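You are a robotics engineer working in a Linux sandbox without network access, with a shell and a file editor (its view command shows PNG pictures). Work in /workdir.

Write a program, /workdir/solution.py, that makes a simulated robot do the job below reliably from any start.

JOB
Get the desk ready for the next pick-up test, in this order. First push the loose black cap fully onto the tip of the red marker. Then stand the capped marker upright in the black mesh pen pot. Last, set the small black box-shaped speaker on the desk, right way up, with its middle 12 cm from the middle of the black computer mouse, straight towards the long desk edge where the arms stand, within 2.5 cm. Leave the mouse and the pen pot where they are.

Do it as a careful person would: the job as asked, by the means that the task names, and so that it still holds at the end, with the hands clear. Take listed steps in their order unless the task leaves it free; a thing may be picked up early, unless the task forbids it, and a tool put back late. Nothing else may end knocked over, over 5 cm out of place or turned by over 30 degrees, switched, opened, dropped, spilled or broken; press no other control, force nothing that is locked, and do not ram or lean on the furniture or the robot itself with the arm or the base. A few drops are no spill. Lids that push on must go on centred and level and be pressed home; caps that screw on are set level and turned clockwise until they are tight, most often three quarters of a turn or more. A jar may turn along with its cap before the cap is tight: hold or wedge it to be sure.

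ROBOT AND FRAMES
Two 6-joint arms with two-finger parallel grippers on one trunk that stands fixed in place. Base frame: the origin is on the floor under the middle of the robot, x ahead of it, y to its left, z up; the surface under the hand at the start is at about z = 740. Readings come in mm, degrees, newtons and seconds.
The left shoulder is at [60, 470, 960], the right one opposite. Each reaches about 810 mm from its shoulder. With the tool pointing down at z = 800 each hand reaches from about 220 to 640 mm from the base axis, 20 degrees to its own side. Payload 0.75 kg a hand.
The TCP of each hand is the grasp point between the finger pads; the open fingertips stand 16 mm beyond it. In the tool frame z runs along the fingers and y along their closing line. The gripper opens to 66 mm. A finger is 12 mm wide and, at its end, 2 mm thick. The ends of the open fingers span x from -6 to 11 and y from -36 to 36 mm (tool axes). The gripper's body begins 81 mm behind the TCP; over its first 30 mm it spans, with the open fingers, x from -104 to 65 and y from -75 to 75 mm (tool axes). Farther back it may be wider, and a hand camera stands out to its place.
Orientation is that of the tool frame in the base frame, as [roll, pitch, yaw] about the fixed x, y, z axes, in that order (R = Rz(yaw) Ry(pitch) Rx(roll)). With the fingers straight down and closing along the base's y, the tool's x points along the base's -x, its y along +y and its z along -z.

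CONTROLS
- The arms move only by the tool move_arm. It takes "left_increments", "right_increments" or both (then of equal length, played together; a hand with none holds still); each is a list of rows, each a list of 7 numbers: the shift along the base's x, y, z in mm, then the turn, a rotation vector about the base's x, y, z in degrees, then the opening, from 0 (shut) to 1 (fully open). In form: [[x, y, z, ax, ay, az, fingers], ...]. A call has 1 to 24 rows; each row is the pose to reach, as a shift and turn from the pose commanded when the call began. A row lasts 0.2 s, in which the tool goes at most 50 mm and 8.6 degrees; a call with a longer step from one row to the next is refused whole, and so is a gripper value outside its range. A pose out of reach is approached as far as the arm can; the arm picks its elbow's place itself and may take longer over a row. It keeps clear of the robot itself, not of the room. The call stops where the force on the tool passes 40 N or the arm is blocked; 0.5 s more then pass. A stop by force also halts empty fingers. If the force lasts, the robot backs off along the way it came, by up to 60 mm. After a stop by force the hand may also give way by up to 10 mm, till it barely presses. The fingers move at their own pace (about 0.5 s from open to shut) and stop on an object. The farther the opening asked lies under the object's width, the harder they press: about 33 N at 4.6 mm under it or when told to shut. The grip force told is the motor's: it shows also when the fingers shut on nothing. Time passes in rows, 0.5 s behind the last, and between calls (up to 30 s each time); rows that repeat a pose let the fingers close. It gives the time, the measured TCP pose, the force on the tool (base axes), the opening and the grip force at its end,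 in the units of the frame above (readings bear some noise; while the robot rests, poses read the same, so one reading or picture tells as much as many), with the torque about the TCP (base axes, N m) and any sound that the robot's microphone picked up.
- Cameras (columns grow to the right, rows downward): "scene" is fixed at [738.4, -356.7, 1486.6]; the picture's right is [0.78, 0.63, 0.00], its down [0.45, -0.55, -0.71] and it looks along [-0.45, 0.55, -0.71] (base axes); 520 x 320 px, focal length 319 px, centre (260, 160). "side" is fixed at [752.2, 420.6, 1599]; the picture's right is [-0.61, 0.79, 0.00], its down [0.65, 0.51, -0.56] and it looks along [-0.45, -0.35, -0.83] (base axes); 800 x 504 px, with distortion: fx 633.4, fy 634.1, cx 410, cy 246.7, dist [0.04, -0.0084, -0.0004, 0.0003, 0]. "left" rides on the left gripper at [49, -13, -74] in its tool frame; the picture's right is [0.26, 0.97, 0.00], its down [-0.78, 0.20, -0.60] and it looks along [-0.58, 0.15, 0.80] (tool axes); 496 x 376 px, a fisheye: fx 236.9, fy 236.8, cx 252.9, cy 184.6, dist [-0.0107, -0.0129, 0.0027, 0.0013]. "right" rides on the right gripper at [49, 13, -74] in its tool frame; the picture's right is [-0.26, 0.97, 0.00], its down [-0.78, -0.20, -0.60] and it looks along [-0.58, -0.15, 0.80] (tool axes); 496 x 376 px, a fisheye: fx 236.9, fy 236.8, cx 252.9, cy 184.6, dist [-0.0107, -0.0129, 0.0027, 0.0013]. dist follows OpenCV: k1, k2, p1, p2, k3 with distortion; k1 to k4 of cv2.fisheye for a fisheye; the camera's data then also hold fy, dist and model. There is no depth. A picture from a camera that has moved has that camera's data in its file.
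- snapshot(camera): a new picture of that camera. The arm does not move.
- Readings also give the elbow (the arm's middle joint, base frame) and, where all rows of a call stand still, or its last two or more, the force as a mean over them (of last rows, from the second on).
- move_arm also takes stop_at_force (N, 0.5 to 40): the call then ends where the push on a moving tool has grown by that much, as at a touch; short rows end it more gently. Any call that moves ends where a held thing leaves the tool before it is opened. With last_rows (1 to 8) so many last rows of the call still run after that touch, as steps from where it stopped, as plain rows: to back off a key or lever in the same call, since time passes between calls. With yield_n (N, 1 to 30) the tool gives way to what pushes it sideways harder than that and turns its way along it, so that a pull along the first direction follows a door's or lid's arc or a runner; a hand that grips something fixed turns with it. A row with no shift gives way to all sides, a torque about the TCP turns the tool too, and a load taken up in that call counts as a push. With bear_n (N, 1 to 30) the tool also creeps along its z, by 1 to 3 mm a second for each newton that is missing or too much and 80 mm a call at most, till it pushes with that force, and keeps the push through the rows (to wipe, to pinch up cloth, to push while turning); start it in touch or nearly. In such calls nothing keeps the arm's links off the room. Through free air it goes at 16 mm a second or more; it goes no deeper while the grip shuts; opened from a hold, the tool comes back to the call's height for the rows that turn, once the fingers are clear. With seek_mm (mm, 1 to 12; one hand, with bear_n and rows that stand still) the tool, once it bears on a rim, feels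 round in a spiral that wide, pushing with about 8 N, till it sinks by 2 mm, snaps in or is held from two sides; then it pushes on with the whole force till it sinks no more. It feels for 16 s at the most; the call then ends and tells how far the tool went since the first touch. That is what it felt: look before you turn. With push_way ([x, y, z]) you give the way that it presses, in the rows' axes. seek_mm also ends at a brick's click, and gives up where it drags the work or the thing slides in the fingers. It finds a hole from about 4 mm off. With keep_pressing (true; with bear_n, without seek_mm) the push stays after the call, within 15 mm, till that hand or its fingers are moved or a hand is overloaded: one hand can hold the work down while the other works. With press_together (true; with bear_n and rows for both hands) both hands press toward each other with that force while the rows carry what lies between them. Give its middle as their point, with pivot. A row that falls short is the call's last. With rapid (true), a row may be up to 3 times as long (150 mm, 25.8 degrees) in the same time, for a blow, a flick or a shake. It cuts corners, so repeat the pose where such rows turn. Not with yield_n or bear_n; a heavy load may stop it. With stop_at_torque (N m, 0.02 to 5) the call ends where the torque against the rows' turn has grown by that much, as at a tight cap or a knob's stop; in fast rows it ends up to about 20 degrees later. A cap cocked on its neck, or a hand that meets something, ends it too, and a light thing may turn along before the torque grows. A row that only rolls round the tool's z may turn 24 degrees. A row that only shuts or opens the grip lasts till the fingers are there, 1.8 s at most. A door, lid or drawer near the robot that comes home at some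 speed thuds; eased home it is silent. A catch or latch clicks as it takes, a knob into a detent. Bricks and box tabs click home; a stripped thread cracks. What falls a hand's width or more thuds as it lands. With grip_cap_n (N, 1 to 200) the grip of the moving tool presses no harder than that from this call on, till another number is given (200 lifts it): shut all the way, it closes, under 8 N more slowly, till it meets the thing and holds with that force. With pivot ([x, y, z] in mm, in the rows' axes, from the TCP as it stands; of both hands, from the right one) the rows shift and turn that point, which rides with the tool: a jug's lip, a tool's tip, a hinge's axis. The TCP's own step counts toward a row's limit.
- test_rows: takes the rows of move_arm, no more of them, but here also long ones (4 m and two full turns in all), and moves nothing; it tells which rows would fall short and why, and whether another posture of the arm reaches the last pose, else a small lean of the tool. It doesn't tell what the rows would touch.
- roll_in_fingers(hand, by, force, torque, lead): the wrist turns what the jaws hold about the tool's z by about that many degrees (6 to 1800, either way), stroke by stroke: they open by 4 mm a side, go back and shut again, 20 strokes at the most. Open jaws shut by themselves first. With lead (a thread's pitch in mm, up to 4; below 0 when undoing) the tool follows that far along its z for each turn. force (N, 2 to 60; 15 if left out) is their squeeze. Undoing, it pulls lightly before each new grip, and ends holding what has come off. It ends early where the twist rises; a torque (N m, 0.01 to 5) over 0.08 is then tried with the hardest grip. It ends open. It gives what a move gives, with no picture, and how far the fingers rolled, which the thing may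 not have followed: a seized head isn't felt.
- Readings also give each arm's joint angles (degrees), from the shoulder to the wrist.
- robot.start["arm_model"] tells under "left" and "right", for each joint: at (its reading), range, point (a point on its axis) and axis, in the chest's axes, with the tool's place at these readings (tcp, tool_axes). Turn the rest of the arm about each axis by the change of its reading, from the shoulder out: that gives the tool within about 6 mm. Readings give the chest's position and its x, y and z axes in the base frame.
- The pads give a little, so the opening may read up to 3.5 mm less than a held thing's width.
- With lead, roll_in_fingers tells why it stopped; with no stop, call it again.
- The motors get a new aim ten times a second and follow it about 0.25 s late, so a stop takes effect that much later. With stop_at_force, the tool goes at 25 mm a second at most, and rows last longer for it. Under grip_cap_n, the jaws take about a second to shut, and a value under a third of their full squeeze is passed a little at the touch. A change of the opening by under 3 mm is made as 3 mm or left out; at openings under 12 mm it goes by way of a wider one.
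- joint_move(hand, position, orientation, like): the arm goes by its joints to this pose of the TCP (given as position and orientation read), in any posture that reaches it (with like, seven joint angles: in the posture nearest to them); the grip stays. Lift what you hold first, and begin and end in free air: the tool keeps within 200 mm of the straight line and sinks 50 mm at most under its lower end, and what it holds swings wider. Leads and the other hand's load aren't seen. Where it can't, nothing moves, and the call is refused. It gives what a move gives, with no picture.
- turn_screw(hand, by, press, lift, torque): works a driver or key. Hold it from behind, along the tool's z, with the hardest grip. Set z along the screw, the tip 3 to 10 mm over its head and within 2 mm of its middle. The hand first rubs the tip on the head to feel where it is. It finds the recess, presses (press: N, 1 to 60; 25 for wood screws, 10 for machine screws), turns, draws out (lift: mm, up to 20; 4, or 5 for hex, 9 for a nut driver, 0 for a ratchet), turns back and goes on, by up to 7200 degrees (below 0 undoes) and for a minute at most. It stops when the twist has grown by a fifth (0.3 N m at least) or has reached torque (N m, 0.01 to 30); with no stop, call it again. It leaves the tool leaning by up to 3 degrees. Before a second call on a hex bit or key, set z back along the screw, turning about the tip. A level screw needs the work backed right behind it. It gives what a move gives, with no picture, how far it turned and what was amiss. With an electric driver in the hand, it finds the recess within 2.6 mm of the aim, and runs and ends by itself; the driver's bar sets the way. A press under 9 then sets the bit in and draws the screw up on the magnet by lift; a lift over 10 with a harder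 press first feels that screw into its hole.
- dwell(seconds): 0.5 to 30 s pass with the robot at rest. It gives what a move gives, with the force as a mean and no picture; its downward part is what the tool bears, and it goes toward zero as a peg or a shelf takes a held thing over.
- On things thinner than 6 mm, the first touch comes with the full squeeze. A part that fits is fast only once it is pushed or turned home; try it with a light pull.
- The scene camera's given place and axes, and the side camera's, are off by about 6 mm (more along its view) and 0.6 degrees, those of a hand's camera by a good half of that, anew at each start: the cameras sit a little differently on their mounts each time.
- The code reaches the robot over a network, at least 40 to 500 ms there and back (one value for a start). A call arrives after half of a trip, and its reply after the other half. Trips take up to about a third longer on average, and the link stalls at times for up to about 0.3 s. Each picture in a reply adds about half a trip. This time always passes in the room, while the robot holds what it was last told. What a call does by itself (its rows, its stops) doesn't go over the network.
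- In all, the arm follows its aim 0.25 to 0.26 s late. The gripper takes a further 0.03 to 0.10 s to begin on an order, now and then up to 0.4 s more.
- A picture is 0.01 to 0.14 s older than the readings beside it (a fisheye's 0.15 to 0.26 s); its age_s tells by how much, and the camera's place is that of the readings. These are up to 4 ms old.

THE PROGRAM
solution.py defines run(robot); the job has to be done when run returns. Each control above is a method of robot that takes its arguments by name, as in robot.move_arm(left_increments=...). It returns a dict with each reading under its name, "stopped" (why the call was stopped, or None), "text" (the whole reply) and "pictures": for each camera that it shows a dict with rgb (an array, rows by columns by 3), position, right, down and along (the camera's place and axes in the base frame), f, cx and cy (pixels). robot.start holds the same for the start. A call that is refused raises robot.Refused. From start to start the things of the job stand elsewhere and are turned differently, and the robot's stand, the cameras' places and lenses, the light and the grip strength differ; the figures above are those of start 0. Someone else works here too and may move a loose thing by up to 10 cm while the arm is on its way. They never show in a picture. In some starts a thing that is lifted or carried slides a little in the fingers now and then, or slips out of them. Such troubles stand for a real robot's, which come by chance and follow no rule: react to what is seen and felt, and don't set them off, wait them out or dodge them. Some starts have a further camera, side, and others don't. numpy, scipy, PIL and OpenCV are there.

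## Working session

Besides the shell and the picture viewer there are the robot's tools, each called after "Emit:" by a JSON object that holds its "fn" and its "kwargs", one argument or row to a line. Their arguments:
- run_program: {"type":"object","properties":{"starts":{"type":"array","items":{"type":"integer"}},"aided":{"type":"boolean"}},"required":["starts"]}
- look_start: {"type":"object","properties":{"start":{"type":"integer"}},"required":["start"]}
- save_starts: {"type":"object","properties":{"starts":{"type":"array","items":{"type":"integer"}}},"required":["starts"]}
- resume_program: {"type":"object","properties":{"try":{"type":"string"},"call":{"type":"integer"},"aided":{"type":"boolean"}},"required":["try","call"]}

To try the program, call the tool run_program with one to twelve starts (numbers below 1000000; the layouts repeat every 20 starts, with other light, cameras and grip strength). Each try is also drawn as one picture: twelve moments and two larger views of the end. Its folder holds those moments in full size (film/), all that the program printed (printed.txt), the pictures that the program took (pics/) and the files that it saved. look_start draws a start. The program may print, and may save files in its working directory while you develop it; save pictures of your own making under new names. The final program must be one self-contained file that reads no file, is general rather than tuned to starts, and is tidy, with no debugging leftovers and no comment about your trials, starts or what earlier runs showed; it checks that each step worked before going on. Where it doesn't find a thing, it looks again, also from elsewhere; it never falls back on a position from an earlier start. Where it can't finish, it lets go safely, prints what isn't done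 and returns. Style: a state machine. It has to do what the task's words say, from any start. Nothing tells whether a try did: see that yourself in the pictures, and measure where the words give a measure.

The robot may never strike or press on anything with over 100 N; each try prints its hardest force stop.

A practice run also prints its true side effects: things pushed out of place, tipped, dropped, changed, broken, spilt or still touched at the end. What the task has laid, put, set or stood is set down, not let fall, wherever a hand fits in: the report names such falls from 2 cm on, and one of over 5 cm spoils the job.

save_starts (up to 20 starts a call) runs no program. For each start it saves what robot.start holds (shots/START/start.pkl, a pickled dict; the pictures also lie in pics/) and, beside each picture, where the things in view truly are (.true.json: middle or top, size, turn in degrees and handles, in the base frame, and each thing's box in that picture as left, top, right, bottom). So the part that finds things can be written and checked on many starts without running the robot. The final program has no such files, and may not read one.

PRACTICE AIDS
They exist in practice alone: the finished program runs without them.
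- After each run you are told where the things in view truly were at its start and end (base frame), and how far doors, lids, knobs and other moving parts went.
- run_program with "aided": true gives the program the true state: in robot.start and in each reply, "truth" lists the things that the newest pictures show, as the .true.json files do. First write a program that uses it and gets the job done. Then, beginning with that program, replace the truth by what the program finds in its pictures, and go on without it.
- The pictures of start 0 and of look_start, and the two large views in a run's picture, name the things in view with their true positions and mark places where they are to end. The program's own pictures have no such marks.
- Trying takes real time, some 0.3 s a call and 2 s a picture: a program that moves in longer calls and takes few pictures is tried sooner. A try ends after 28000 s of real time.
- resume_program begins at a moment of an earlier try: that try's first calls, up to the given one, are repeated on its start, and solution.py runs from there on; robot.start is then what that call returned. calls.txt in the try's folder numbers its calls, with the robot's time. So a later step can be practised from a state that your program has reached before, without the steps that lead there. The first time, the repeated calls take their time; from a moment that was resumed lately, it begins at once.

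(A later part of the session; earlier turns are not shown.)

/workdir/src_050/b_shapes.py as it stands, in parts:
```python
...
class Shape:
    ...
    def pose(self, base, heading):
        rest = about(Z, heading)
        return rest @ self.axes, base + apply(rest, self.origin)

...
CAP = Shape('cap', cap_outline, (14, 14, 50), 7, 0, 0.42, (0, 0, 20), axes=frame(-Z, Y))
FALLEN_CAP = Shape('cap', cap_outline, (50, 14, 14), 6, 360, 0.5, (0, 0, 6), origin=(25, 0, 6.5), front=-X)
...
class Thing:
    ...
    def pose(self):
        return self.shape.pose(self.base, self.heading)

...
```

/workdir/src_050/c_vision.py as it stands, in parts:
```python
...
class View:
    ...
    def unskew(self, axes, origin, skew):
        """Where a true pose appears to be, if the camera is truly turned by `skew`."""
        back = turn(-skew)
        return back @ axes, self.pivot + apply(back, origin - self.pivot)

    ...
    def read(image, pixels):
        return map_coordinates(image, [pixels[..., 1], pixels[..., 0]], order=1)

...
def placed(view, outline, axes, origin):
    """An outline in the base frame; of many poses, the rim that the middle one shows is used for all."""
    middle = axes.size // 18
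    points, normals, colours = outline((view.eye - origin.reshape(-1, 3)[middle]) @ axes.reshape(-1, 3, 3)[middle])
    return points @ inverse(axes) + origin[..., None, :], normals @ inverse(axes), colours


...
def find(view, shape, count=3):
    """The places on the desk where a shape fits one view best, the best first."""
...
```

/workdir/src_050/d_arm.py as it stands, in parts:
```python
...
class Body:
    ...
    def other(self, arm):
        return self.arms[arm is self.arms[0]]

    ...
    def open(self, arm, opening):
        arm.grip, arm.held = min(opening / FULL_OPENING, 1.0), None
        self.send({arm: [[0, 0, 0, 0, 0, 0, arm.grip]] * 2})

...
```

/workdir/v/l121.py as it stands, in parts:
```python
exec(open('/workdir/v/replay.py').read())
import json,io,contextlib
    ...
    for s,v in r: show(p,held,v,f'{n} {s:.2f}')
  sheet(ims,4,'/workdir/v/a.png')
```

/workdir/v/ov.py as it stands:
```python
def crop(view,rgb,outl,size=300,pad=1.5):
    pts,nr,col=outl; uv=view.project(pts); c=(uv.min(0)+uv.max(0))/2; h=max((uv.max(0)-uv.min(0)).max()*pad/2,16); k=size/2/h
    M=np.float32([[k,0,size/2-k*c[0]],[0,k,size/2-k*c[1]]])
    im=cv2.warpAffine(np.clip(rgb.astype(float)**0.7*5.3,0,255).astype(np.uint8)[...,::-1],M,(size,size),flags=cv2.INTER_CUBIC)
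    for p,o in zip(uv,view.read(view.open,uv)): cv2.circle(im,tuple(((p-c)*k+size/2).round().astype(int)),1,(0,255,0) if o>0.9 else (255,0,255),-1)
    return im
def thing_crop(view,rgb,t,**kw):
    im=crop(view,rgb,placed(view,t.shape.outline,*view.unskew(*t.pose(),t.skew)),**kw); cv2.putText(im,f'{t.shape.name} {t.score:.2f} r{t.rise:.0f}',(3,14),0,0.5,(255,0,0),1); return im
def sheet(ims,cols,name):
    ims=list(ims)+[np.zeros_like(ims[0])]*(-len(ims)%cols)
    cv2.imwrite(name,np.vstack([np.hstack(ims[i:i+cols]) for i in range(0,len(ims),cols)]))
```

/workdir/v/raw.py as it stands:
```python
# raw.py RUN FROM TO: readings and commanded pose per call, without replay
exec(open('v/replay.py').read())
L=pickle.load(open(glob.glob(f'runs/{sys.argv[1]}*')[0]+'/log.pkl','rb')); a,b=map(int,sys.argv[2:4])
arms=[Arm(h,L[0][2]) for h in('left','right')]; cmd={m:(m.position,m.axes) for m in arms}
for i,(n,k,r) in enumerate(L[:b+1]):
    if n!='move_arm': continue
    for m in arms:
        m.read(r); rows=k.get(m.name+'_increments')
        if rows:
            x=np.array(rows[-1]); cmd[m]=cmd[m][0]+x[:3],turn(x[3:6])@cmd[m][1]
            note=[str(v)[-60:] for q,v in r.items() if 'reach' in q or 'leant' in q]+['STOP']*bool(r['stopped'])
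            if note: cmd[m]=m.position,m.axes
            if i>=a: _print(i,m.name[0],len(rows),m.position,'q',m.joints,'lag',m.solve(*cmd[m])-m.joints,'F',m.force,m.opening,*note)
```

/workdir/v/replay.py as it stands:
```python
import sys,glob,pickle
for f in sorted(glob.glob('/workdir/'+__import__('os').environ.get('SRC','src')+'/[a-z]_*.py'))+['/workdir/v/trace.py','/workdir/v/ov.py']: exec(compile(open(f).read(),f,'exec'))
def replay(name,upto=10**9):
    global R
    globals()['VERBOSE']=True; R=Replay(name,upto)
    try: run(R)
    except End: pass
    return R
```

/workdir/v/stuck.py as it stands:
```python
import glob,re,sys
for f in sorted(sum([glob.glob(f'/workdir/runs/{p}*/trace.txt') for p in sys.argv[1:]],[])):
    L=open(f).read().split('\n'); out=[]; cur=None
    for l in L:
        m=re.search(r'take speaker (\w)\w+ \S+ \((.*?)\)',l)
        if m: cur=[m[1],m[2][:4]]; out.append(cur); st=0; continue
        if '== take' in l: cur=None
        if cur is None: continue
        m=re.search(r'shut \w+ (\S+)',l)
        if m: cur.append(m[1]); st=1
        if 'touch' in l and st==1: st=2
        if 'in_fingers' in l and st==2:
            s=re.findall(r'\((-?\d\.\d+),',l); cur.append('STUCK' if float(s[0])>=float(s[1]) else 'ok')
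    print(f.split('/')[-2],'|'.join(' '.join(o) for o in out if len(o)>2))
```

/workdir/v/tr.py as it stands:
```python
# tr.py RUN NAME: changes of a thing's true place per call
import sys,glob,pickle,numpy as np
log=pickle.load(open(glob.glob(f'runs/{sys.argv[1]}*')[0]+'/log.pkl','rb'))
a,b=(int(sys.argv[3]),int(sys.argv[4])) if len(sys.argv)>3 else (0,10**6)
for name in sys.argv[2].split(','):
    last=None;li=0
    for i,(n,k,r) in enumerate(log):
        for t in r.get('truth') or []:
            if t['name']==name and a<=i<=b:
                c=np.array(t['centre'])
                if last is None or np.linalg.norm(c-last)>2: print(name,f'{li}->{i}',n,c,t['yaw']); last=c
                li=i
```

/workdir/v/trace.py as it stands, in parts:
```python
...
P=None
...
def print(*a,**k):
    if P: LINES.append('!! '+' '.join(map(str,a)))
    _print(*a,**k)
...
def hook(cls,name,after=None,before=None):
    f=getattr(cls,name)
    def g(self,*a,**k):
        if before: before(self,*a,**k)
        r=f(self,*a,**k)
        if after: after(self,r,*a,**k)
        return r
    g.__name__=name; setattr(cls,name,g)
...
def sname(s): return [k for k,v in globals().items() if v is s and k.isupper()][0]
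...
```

```bash
cd /workdir; cp -r src src_052; grep -v "seen" runs/052_start161/trace.txt | cut -c1-170 | head -75; python3 v/tr.py 052_start161 'red marker cap'
```

```text
[0 0s] == take marker right 8.3 (0, 15, -15, 30, -30, -42) ['left']
[11 24s]    close mar [416.  -5.] h-1 s0.87 e[ 3. -5.] z-1 skew [ 0.6 -1.9  0.6]
!! fetch_parts: moved meanwhile: marker
[16 31s] == recover
[16 31s] == survey
[27 53s]    facing FALLEN_CAP 360 true -90.0 0
[27 53s] == take marker left 8.6 (0, 15, -15, 30, -30, -42) ['right']
[32 65s]    facing FALLEN_CAP 360 true -90.0 0
[38 82s]    facing FALLEN_CAP 360 true -90.0 0
[38 82s]    close mar [338.  10.] h-3 s0.97 e[ 3. -5.] z-5 skew [ 0.7 -0.2  0.8]
[43 93s]    facing FALLEN_CAP 360 true -90.0 0
[43 93s]    close mar [332.   9.] h-3 s1.00 e[-3. -6.] z-3 skew [1.  2.  0.8]
[54 115s]    touch 2.3 [3.4, -11.2, 11.8]
[56 118s]    shut left 10.4 33.4
[57 119s] == pass_on
[61 119s]    facing FALLEN_CAP 360 true -90.0 0
[70 151s]    facing FALLEN_CAP 360 true -90.0 0
[71 151s]    in_fingers [(0.85, array([-1.5, -0.1, -2.5, -0.3, -0.3])), (0.85, array([-1.4, -0.1, -2.7, -0.2, -0.3]))]
[79 172s]    touch -6.3 [-3.5, 9.0, 10.1]
[82 179s] == survey
[86 179s]    facing FALLEN_CAP 360 true -90.0 0
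[92 196s]    facing FALLEN_CAP 360 true -90.0 0
[97 212s]    facing FALLEN_CAP 360 true -90.0 0
[97 212s] == take marker right 0.8 (21,) []
[102 228s]    facing FALLEN_CAP 180 true -90.0 0
[108 248s]    facing FALLEN_CAP 180 true -90.0 0
[108 248s]    close mar [294. -96.] h-98 s0.96 e[ 1. -7.] z-2 skew [-1.9 -1.4  0.6]
[113 262s]    facing FALLEN_CAP 180 true -90.0 0
[113 262s]    close mar [294. -93.] h-99 s1.00 e[ 1. -4.] z-2 skew [-1.  -1.7  0.7]
[120 281s]    touch 3.0 [-6.4, -9.9, 17.2]
[122 284s]    shut right 10.4 33.4
[123 286s] == take cap left 2.9 (34,) []
[127 286s]    facing FALLEN_CAP 180 true -90.0 0
[132 299s]    facing FALLEN_CAP 180 true -90.0 0
[137 314s]    facing FALLEN_CAP 360 true -90.0 0
[137 314s]    close None
!! fetch_parts: the cap is not where it was
[137 314s] == recover
[137 314s] == survey
[142 328s]    facing FALLEN_CAP 360 true -90.0 0
[142 328s] == take cap left 6.4 (26,) []
[147 344s]    facing FALLEN_CAP 360 true -90.0 0
[147 344s]    close cap [739. 373.] h363 s0.51 e[239. 393.] z6 skew [0.2 7.9 0.3]
[153 355s]    facing FALLEN_CAP 360 true -90.0 0
[153 355s]    close cap [737. 370.] h365 s0.54 e[237. 390.] z9 skew [ 0.8 13.2  0.4]
!! fetch_parts: something is under the left hand
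[158 369s] == recover
[159 370s] == survey
[163 370s]    facing FALLEN_CAP 2 true -90.0 0
[168 384s]    facing FALLEN_CAP 359 true -90.0 0
[168 384s] == take cap left 2.9 (34,) []
[174 402s]    facing FALLEN_CAP 359 true -90.0 0
[174 402s]    close cap [724. 377.] h358 s0.52 e[224. 397.] z1 skew [ 2.7 13.8  2.6]
!! fetch_parts: the left hand does not get to its place
[175 413s] == recover
[175 413s] == survey
[179 413s]    facing FALLEN_CAP -2 true -90.0 0
[185 428s]    facing FALLEN_CAP 178 true -90.0 0
[185 428s] == take cap left 10.1 (0, 15, -15, 30, -30, -42) ['left']
[190 443s]    facing FALLEN_CAP 359 true -90.0 0
[190 443s]    close cap [722. 388.] h182 s0.62 e[222. 408.] z2 skew [ 5.3 15.5  4.4]
!! fetch_parts: the left wrist cannot follow a straight move
[190 443s] == recover
[190 443s] == survey
[196 458s]    facing FALLEN_CAP 358 true -90.0 0
[196 458s] == take cap left 5.3 (26,) []
[201 472s]    facing FALLEN_CAP 359 true -90.0 0
[201 472s]    close cap [718. 396.] h357 s0.54 e[218. 416.] z2 skew [ 7.2 17.3  6.5]
[206 481s]    facing FALLEN_CAP 358 true -90.0 0
[206 481s]    close cap [728. 389.] h359 s0.53 e[228. 409.] z2 skew [ 8.5 21.1  7.4]
!! fetch_parts: the left wrist cannot follow a straight move
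[206 481s] == recover
[206 481s] == survey
[212 494s]    facing FALLEN_CAP 358 true -90.0 0
[212 494s] == take cap left 3.0 (34,) []
red marker cap 0->0 start [500. -20. 765.] -90.0
```

View /workdir/runs/052_start161/film.png

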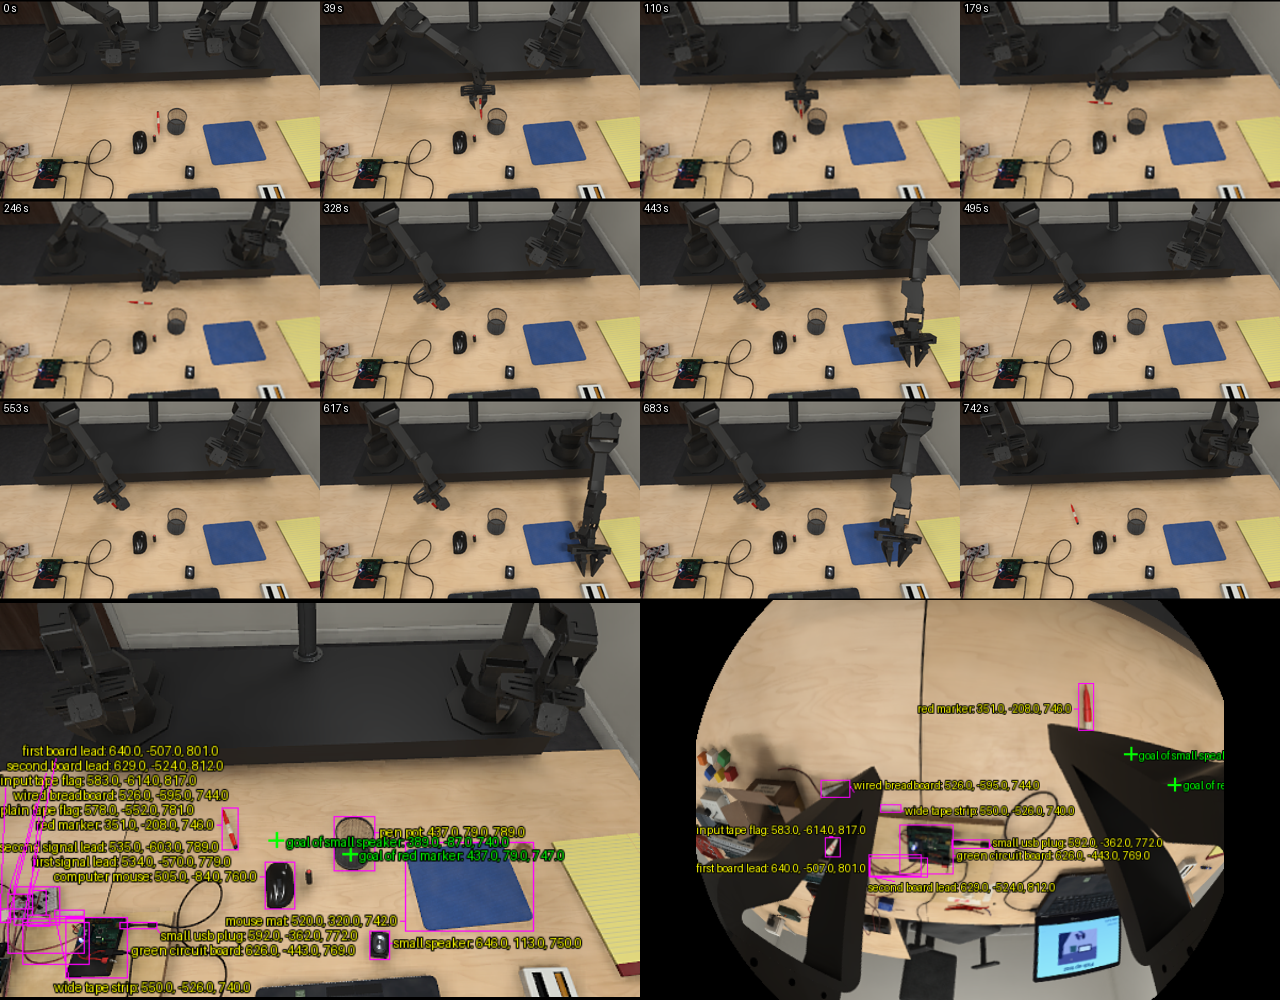

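```bash
cd /workdir; grep "seen" runs/052_start161/trace.txt | cut -c1-250 | head -12; cat > v/s161.py <<'E'
exec(open('/workdir/v/replay.py').read())
import io,contextlib
with contextlib.redirect_stdout(io.StringIO()): replay(sys.argv[1],int(sys.argv[2]))
ims=[]
for cam,view in JOB.eyes.views.items():
    for sh in (CAP,FALLEN_CAP):
        for t in find(view,sh):
            print(cam,sname(sh),t.xy,round(t.heading),round(t.score,2))
            if t.score>0.4:
                im=crop(view,R.rgb[cam],placed(view,t.shape.outline,*view.unskew(*t.pose(),t.skew)),size=200,pad=3); cv2.putText(im,f'{cam} {sname(sh)} {t.score:.2f}',(3,14),0,0.45,(255,0,0),1); ims.append(im)
sheet(ims,7,'/workdir/v/a.png')
E
SRC=src_052 python3 v/s161.py 052_start161 27
```

```text
[0 0s]    seen mou [506. -86.] h1 s1.16 e[ 1. -2.] | pot [438.  77.] h0 s1.38 e[ 1. -2.] | spe [647. 109.] h170 s1.57 e[ 1. -4.] | mar [415.  -2.] h-0 s1.56 e[ 2. -2.] | cap [502. -23.] h0 s0.40 e[ 2. -3.]
[5 9s]    seen mou 1.11 e5 | pot 0.95 e5 | spe 1.44 e3 | mar 1.16 e3 | cap 0.40 e4
[11 24s]    seen mou 0.80 e3 | pot 0.94 e3 | spe 1.45 e3 | mar 1.39 e1 | cap 0.71 e3
[16 31s]    seen mou 0.78 e2 | pot 0.82 e2 | spe 1.46 e1 | cap 0.41 e1 | mar 1.20 e1
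[21 39s]    seen mou 1.16 e1 | pot 1.15 e0 | spe 1.51 e2 | cap 0.70 e1 | mar 0.76 e4
[27 53s]    seen mou 1.59 e2 | pot 1.03 e1 | spe 1.87 e3 | mar 0.68 e1 | cap 1.12 e470
[32 65s]    seen mou 1.13 e0 | pot 1.03 e0 | spe 1.53 e2 | mar 1.01 e2 | cap 0.57 e470
[38 82s]    seen mou 0.77 e3 | pot 0.74 e3 | spe 0.98 e4 | mar 1.77 e2 | cap 1.12 e468
[43 93s]    seen mou 0.74 e6 | pot 0.74 e7 | spe 0.97 e7 | mar 1.35 e5 | cap 1.12 e471
[61 119s]    seen mou 0.69 e6 | pot 0.73 e7 | spe 0.95 e5 | cap 1.11 e472
[70 151s]    seen mou 0.79 e7 | pot 0.67 e8 | spe 0.98 e5 | cap 0.57 e471
[86 179s]    seen mou 0.82 e4 | pot 0.68 e4 | spe 0.99 e4 | cap 1.13 e468 | mar 1.84 e2
scene CAP [640.6 101.2] 0 0.6
scene CAP [664.1 116.5] 0 0.56
scene CAP [548.  -99.9] 0 0.52
scene FALLEN_CAP [744.8 384.7] 180 0.85
scene FALLEN_CAP [744.2 384.7] 0 0.83
scene FALLEN_CAP [644.8 100.7] 169 0.6
side CAP [642.5 101.3] 0 0.64
side CAP [500.9 -21.2] 0 0.64
side CAP [663.4 118.2] 0 0.6
side FALLEN_CAP [739.8 382.6] 0 0.87
side FALLEN_CAP [741.7 382.7] 180 0.87
side FALLEN_CAP [647.9 121.8] 169 0.65
left CAP [788.3 207.2] 0 0.52
left CAP [665.8 120.5] 0 0.49
left CAP [661.4  96.5] 0 0.45
left FALLEN_CAP [642.2 118.2] 343 0.56
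left FALLEN_CAP [644.5 117.4] 164 0.55
left FALLEN_CAP [651.2  90.6] 159 0.51
right CAP [513.4 -12.5] 0 0.64
right CAP [ 759.  -251.2] 0 0.51
right CAP [462.6  57.6] 0 0.37
right FALLEN_CAP [518.7  -3.9] 48 0.84
right FALLEN_CAP [519.5  -3.2] 228 0.84
right FALLEN_CAP [ 551.5 -353.7] 268 0.5
```

View /workdir/v/a.png

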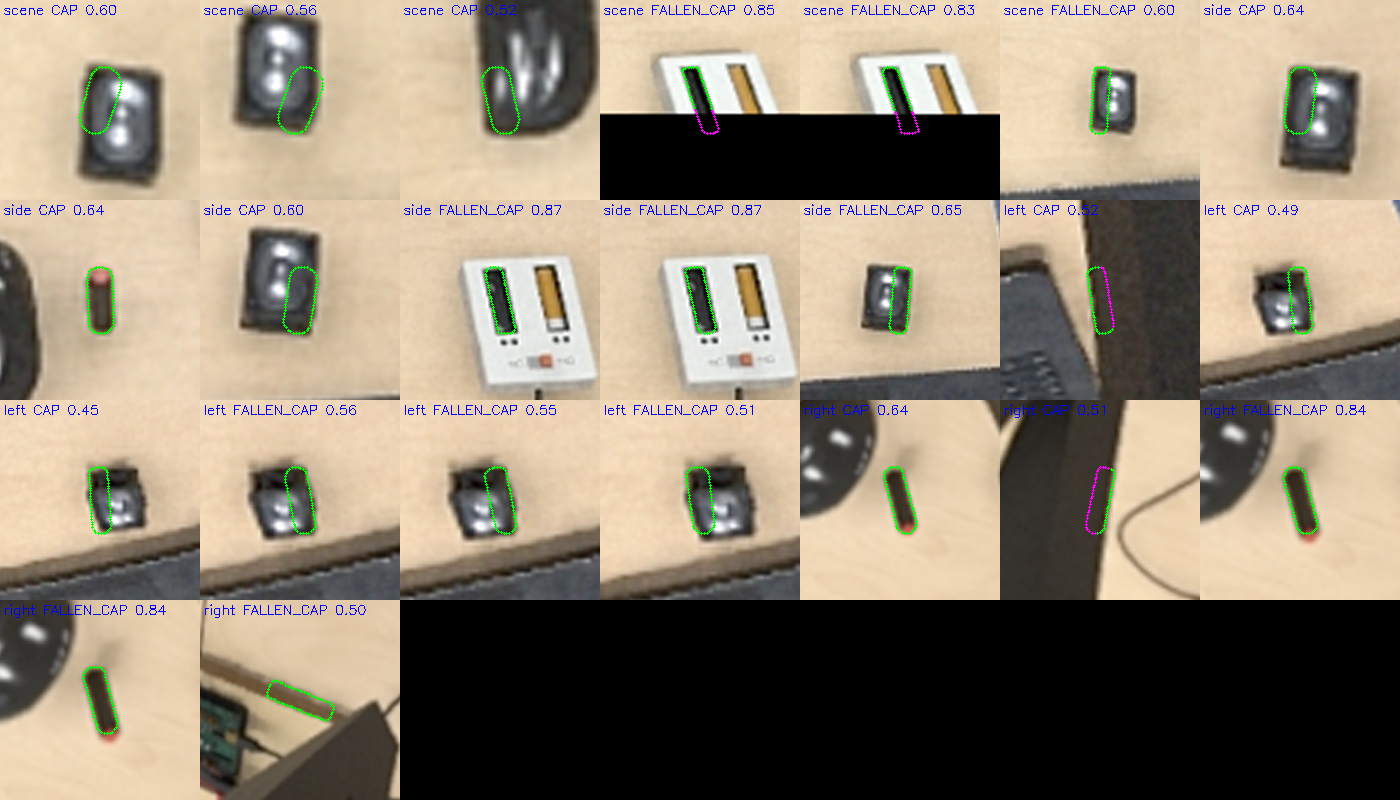

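```bash
cd /workdir; grep -v "seen" runs/052_start153/trace.txt | cut -c1-170 | grep -A9 "take speaker" | head -14; python3 v/tr.py 052_start153 'small speaker'; N=$(grep "shut left" runs/052_start153/trace.txt | tail -1 | sed 's/\[\([0-9]*\).*/\1/'); python3 v/raw.py 052_start153 $((N-2)) $((N+9)) | cut -c1-170; echo; grep -v "seen" runs/052_start134/trace.txt | cut -c1-170 | grep -A9 "take speaker" | head -9; python3 v/tr.py 052_start134 'small speaker' | head -8; cat runs/0[45]*/trace.txt | grep -o "skew \[.*\]" | tr -d '[]' | awk '{n=sqrt($2*$2+$3*$3+$4*$4); h[int(n)]++} END{for(k in h) print k,h[k]}' | sort -n | tr '\n' ';'
```

```text
[190 310s] == take speaker left 10.8 (-43,) []
[200 335s]    close spe [678. 129.] h149 s0.81 e[ 4. -1.] z-1 skew [ 1.6 -1.2  2.5]
[205 344s]    close spe [677. 128.] h150 s0.80 e[ 3. -2.] z-1 skew [ 0.3 -0.8  2.6]
[217 372s]    touch 1.6 [-2.4, 0.2, 8.0]
[219 375s]    shut left 33.8 33.7
[220 378s] == place_speaker
[225 388s]    STOPPED stopped in row 17 (left hand): the held thing left the tool; the commanded pose is now the measured one
!! place_speaker: the speaker has slipped out of the left hand
[225 388s] == recover
[225 388s] == survey
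--
[241 412s] == take speaker left inf (-10,) []
!! fetch_speaker: the hand cannot get at the speaker
[241 412s] == recover
small speaker 0->0 start [674. 130. 750.] -29.0
small speaker 218->219 move_arm [673. 132. 751.] -42.0
small speaker 219->220 move_arm [667. 133. 761.] -42.0
small speaker 224->225 move_arm [700.  69. 750.] -11.0
217 l 9 [675.4 133.  759.8] q [-22.5  69.3  41.3 -38.4  37.5  47.1] lag [-0.3  1.  -0.9  1.9 -0.6 -2.3] F [-2.4, 0.2, 8.0] 53.3
218 l 2 [674.4 132.2 760.7] q [-22.6  69.4  40.7 -37.6  38.3  45.7] lag [-0.5 -2.3 -0.5  1.6 -0.9 -1.4] F [-6.2, 2.2, -5.5] 53.5
219 l 6 [674.6 130.8 761.8] q [-22.8  69.2  40.9 -37.7  37.9  45.8] lag [-0.4 -2.2 -0.7  1.7 -0.6 -1.5] F [21.4, -7.7, -3.0] 33.8
220 l 13 [669.4 132.2 772.4] q [-22.9  66.7  43.5 -36.7  38.6  44.3] lag [-0.4 -0.8 -1.1  1.9 -0.1 -1.7] F [0.2, 0.4, -1.7] 33.8
225 l 24 [644.9  59.5 832.4] q [-31.7  61.   43.7 -21.7  34.8  25.7] lag [0. 0. 0. 0. 0. 0.] F [-10.1, 4.8, -1.0] 0.0 STOP

[169 306s] == take speaker right 7.7 (-43,) []
[179 330s]    close spe [499.  97.] h63 s0.79 e[ 9. -4.] z2 skew [-4.   2.4  1.2]
[184 339s]    close spe [498.  97.] h63 s0.78 e[ 8. -4.] z5 skew [-4.4  3.3  1. ]
[194 366s]    touch 6.4 [-5.3, -5.5, 9.2]
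[196 370s]    shut right 33.6 23.9
[197 373s] == place_speaker
[209 393s]    in_fingers [(0.52, array([ 4.3,  0.4, -1.7, -4.6, -0.1])), (0.5, array([ 6.4, -0.2, -2.7, -6.5,  0.4]))]
[217 410s]    touch -6.7 [-7.4, -11.5, 11.6]
[221 414s]    in_fingers [(0.15, array([ 0.9, -0.8,  0.1,  0.6,  0.4])), (0.62, array([ -5.6,  -1.6, -17.4,   0.4,   1.7]))]
small speaker 0->0 start [490. 101. 750.] -113.0
small speaker 195->196 move_arm [484. 104. 750.] -114.0
small speaker 196->197 move_arm [480.  98. 755.] -113.0
small speaker 201->202 move_arm [469.  95. 968.] -126.0
small speaker 202->203 move_arm [ 406. -113.  933.] 149.0
small speaker 203->204 move_arm [ 390. -189.  807.] 132.0
small speaker 209->210 move_arm [ 373. -200.  777.] 132.0
small speaker 210->211 move_arm [ 371. -201.  774.] 132.0
0 27;1 121;2 249;3 168;4 108;5 70;6 39;7 25;8 8;9 3;11 4;13 1;14 1;16 2;17 1;18 1;19 2;21 1;23 1;
```

```bash
cd /workdir; cat > v/coll.py <<'E'
exec(open('/workdir/v/replay.py').read())
import io,contextlib,copy as cp
out=[]
def st(a): return dict(name=a.name,joints=a.joints,position=a.position,axes=a.axes,opening=a.opening,grip=a.grip,held=a.held and (sname(a.held.shape),a.held.axes,a.held.origin))
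def sh(t):
    try: return sname(t.shape)
    except Exception: return t.shape.name.upper()
hook(Body,'travel',before=lambda s,a,p,x,th:out.append((len(P.log),st(a),st(s.other(a)),p,x,[(sh(t),t.base,t.heading) for t in th])))
with contextlib.redirect_stdout(io.StringIO()): replay(sys.argv[1])
pickle.dump(out,open(f'/workdir/dev/trav_{sys.argv[1]}.pkl','wb'))
E
ls -d runs/052* | sed 's#runs/##' | SRC=src_052 OMP_NUM_THREADS=1 timeout 560 xargs -P2 -n1 python3 v/coll.py; ls dev/trav_* | wc -l
```

```text
6
```

```bash
cd /workdir; for r in 141 135; do echo == $r; grep -B7 -A1 "lost sight" runs/052_start$r/trace.txt | grep -v seen | cut -c1-150; done; sed -n '/take speaker/,$p' runs/052_start135/trace.txt | cut -c1-150 | grep -v "seen" | head -40;  python3 v/tr.py 052_start135 'small speaker'; python3 v/stuck.py 052
```

```text
== 141
[143 245s]    look 0.73 0.57 0.73 0.38 off [ 10.5 -18.8  -8.9] t2.6 true d 12 dp [-14.  -13.7  -2.5] sk [ 0.3  0.3  2.9 -0.9 -0.5  1.8]
[147 248s]    look 0.74 0.51 0.57 0.20 off [18.8  1.   1.1] t0.1 true d 18 dp [-13.9 -13.6  -2.2] sk [-0.5  0.8  3.  -1.8 -0.   1.8]
[152 252s]    look 0.74 0.44 0.51 0.20 off [10.  -0.4 -0.2] t0.5 true d 8 dp [-14.1 -14.   -1.5] sk [-0.6  0.7  3.  -1.9 -0.1  1.6]
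[157 255s]    look 0.72 0.49 0.41 0.17 off [ 1.1  0.2 -1. ] t0.2 true d 0 dp [-14.1 -13.9  -1.9] sk [-0.6  0.7  3.  -1.9 -0.   1.7]
[162 258s]    look 0.69 0.51 0.40 0.26 off [-8.5  2.6 -0.9] t2.3 true d -10 dp [-13.2 -11.7  -2.7] sk [-0.6  1.7  4.2 -1.9 -0.6  1.4]
[167 262s]    look 0.70 0.42 0.67 0.42 off [-12.9   1.2  -1.7] t6.8 true d -8 dp [-17.7 -11.6  -3.6] sk [-0.7  2.8  5.8 -1.8 -1.7 -0.1]
[171 264s]    look 0.70 0.18 0.82 0.22 off [-10.1   1.7  -0.4] t0.8 true d -2 dp [-19.9 -11.2  -4.8] sk [-0.8  2.6  6.1 -1.8 -1.9 -0.6]
!! cap_marker: the hand cameras have lost sight of the cap or the marker
[171 264s] == recover
== 135
[111 195s]    look 0.72 0.70 0.54 0.00 off [23.1  5.5 29.9] t1.6 true d 49 dp [15.3 16.4  5.1] sk [ 0.5  0.  -2.9  1.2  0.5 -3.4]
[115 198s]    look 0.72 0.70 0.49 -0.00 off [19.4  0.9  6.2] t0.0 true d 38 dp [20.3 17.4  6. ] sk [ 0.5 -0.  -3.6  1.3  0.5 -4. ]
[119 200s]    look 0.72 0.69 0.53 -0.01 off [19.3  1.1  1.1] t0.5 true d 37 dp [21.4 16.8  6.7] sk [ 0.6  0.1 -3.7  1.2  0.8 -4. ]
[123 203s]    look 0.72 0.68 0.49 -0.02 off [12.   0.3 -0.8] t1.0 true d 26 dp [22.9 15.7  6.9] sk [ 0.5 -0.  -3.6  1.6  1.5 -3.9]
[127 206s]    look 0.72 0.68 0.47 -0.02 off [ 3.2 -0.7 -0.9] t0.4 true d 17 dp [23.5 15.1  7.9] sk [ 0.5 -0.  -3.5  1.7  1.4 -3.8]
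[131 208s]    look 0.62 0.66 0.42 0.05 off [ -7.7 -10.   -0.9] t2.4 true d 5 dp [22.  13.5 16.7] sk [ 1.8  1.  -3.3  1.8  1.5 -3.5]
!! cap_marker: the hand cameras have lost sight of the cap or the marker
[131 208s] == recover
[277 408s] == take speaker left 6.8 (-43,) []
[287 430s]    close spe [465. 120.] h172 s0.82 e[13. -3.] z4 skew [ 7.8 -3.4 -4.9]
[293 438s]    close spe [469. 123.] h171 s0.73 e[17. -0.] z6 skew [ 9.5 -3.7 -5.4]
[299 452s]    touch 8.5 [-14.9, 11.7, 19.5]
[301 455s]    shut left 44.4 29.1
[302 456s] == place_speaker
[302 456s] == pass_on
[315 478s]    in_fingers [(0.65, array([-0.1, -0.4, -2.3, -6.4, -0.1])), (0.66, array([ 0.3, -0.6, -2.5, -6.5, -0.2]))]
[322 489s]    touch -1.3 [-5.6, 14.8, 9.8]
[327 494s]    in_fingers [(0.2, array([-1.6,  0.6,  0.8,  1.2,  0.3])), (0.58, array([-12.6,  -0.1, -16.6,   1.5,  -3.7]))]
[329 495s]    in_fingers [(0.39, array([ 2.9,  2.4,  0.6, -4.6,  0.3])), (0.67, array([-16.3,   0.5, -33.3,   2.3,  -6.3]))]
[334 507s]    in_fingers [(0.18, array([-3.3, -5.4, -0.3, -0.4, -0.4])), (0.51, array([-13.6,  -7.8, -18.9,   3. ,  -1.3]))]
[336 509s]    in_fingers [(0.39, array([ 7.1,  4.1,  0.4, -3.5,  1.2])), (0.63, array([-15.7,  -6.9, -31.1,   2.5,  -4.9]))]
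[341 515s]    in_fingers [(0.21, array([ 5.4, -4.9,  1.2, -3.3, -0.8])), (0.45, array([ -8.6,  -1.1, -19.8,  -4.3,  -0.3]))]
[343 516s]    in_fingers [(0.39, array([ 7. ,  2.8,  0.4, -3.5,  0.7])), (0.51, array([-11. ,  -4.5, -34.3,  -2.7,   2.5]))]
[345 519s] == survey
!! survey: moved meanwhile: speaker
[354 530s] == recover
[354 530s] == survey
[359 539s]    red_in True
[359 539s] == take speaker right 0.3 (-10,) []
[369 561s]    close spe [ 373. -103.] h80 s0.76 e[-3.  1.] z0 skew [-1.1  2.6 -2.4]
[374 567s]    close spe [ 374. -101.] h81 s0.77 e[-2.  3.] z1 skew [-0.6  2.3 -2.5]
[382 580s]    touch 1.2 [-15.2, -20.0, 18.0]
[384 583s]    shut right 33.1 29.1
[385 584s] == place_speaker
[395 593s]    in_fingers [(0.8, array([ 1.9, -0.4,  0.1, -0.3, -0.2])), (0.75, array([  3.4,  -0.2,  -4.6, -29.8,  -0.6]))]
[401 602s]    touch 0.8 [-5.3, -3.0, 14.1]
[406 607s]    in_fingers [(0.47, array([-16. ,  -2.3,  -1.5,   2.6,  -0.2])), (0.83, array([  0.1,  -1.8, -17.1,   3.5,   0.2]))]
[408 608s]    in_fingers [(0.3, array([-9.9,  7.8, -0.6, -0.1,  0.6])), (0.84, array([  0.4,  -2.5, -32.4,   1.6,  -0.1]))]
[410 611s] == survey
[424 626s]    red_in True
!! The desk is ready.
!! 425 calls, picks ['marker', 'cap', 'speaker', 'speaker'] pecks 3
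small speaker 0->0 start [452. 123. 750.] 170.0
small speaker 300->301 move_arm [449. 124. 750.] 169.0
small speaker 301->302 move_arm [449. 123. 775.] 169.0
small speaker 306->307 move_arm [479. -31. 891.] -141.0
small speaker 307->308 move_arm [ 447. -110.  938.] -129.0
small speaker 308->309 move_arm [ 378. -122.  807.] -126.0
small speaker 309->310 move_arm [ 373. -112.  785.] -125.0
small speaker 315->316 move_arm [ 386. -106.  771.] -123.0
small speaker 316->317 move_arm [ 382. -109.  770.] -123.0
small speaker 317->318 move_arm [ 382. -110.  766.] -123.0
small speaker 318->319 move_arm [ 382. -110.  762.] -123.0
small speaker 319->320 move_arm [ 383. -110.  759.] -123.0
small speaker 320->321 move_arm [ 382. -110.  754.] -123.0
small speaker 323->324 move_arm [ 381. -112.  750.] -126.0
small speaker 330->331 move_arm [ 386. -105.  750.] -120.0
small speaker 337->338 move_arm [ 377. -102.  750.] -102.0
small speaker 338->339 move_arm [ 376. -104.  750.] -102.0
small speaker 384->385 move_arm [ 376. -103.  775.] -102.0
small speaker 389->390 move_arm [ 435. -144.  783.] 147.0
small speaker 395->396 move_arm [ 430. -144.  764.] 147.0
small speaker 396->397 move_arm [ 431. -146.  759.] 147.0
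small speaker 397->398 move_arm [ 431. -145.  754.] 148.0
small speaker 398->399 move_arm [ 431. -145.  751.] 148.0
052_start132 l -43, 44.5 ok ok
052_start133 l -43, 33.4 STUCK STUCK STUCK STUCK STUCK STUCK 33.4 STUCK ok ok|r -35, 44.1 ok ok
052_start134 r -43, 33.6 ok ok|r -10, 33.1
052_start135 l -43, 44.4 ok ok ok ok ok ok|r -10, 33.1 ok ok
052_start137 l -10, 34.2 STUCK ok ok|r -10, 31.6 ok ok
052_start139 l -43, 33.5 ok ok
052_start140 l -24, 33.1 ok ok
052_start141 l -35, 35.0 ok ok
052_start153 l -43, 33.8
052_start157 l -10, 33.4 ok ok|r -10, 33.2 ok ok
052_start161 
052_start181 l -35, 33.6 STUCK STUCK ok ok
```

```bash
cd /workdir; wc -l src/*.py; cat mk.sh; cat v/ed.py; ls dev | head -50
```

```text
   72 src/a_head.py
  187 src/b_shapes.py
  203 src/c_vision.py
  373 src/d_arm.py
  195 src/e_eyes.py
  237 src/f_plan.py
  194 src/g_join.py
  444 src/h_job.py
 1905 total
#!/bin/bash
# mk.sh [final]
cd /workdir; cat src/[a-z]_*.py > solution.py; [ "$1" = final ] || cat v/trace.py >> solution.py; python3 -c "import ast;ast.parse(open('solution.py').read())"
def sub(f,a,b):
    f='/workdir/'+(f if '/' in f else __import__('glob').glob(f'/workdir/src/{f}_*.py')[0][9:])
    s=open(f).read(); assert a in s,(f,a); open(f,'w').write(s.replace(a,b,1))
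def between(f,a,z,b):
    f='/workdir/'+(f if '/' in f else __import__('glob').glob(f'/workdir/src/{f}_*.py')[0][9:])
    s=open(f).read(); i=s.index(a); j=s.index(z,i+len(a)) if z else len(s); open(f,'w').write(s[:i]+b+s[j:])
a1.py
a2.py
a3.py
a4.py
a5.py
arm.py
base.py
e1.py
e2.py
e3.py
e4.py
e5.py
e6.py
e7.py
e8.py
e9.py
geo.py
join.py
trav_052_start132.pkl
trav_052_start133.pkl
trav_052_start134.pkl
trav_052_start135.pkl
trav_052_start137.pkl
trav_052_start139.pkl
x1.py
x10.py
x11.py
x12.py
x13.py
x14.py
x15.py
x2.py
x3.py
x4.py
x5.py
x6.py
x7.py
x8.py
x9.py
```

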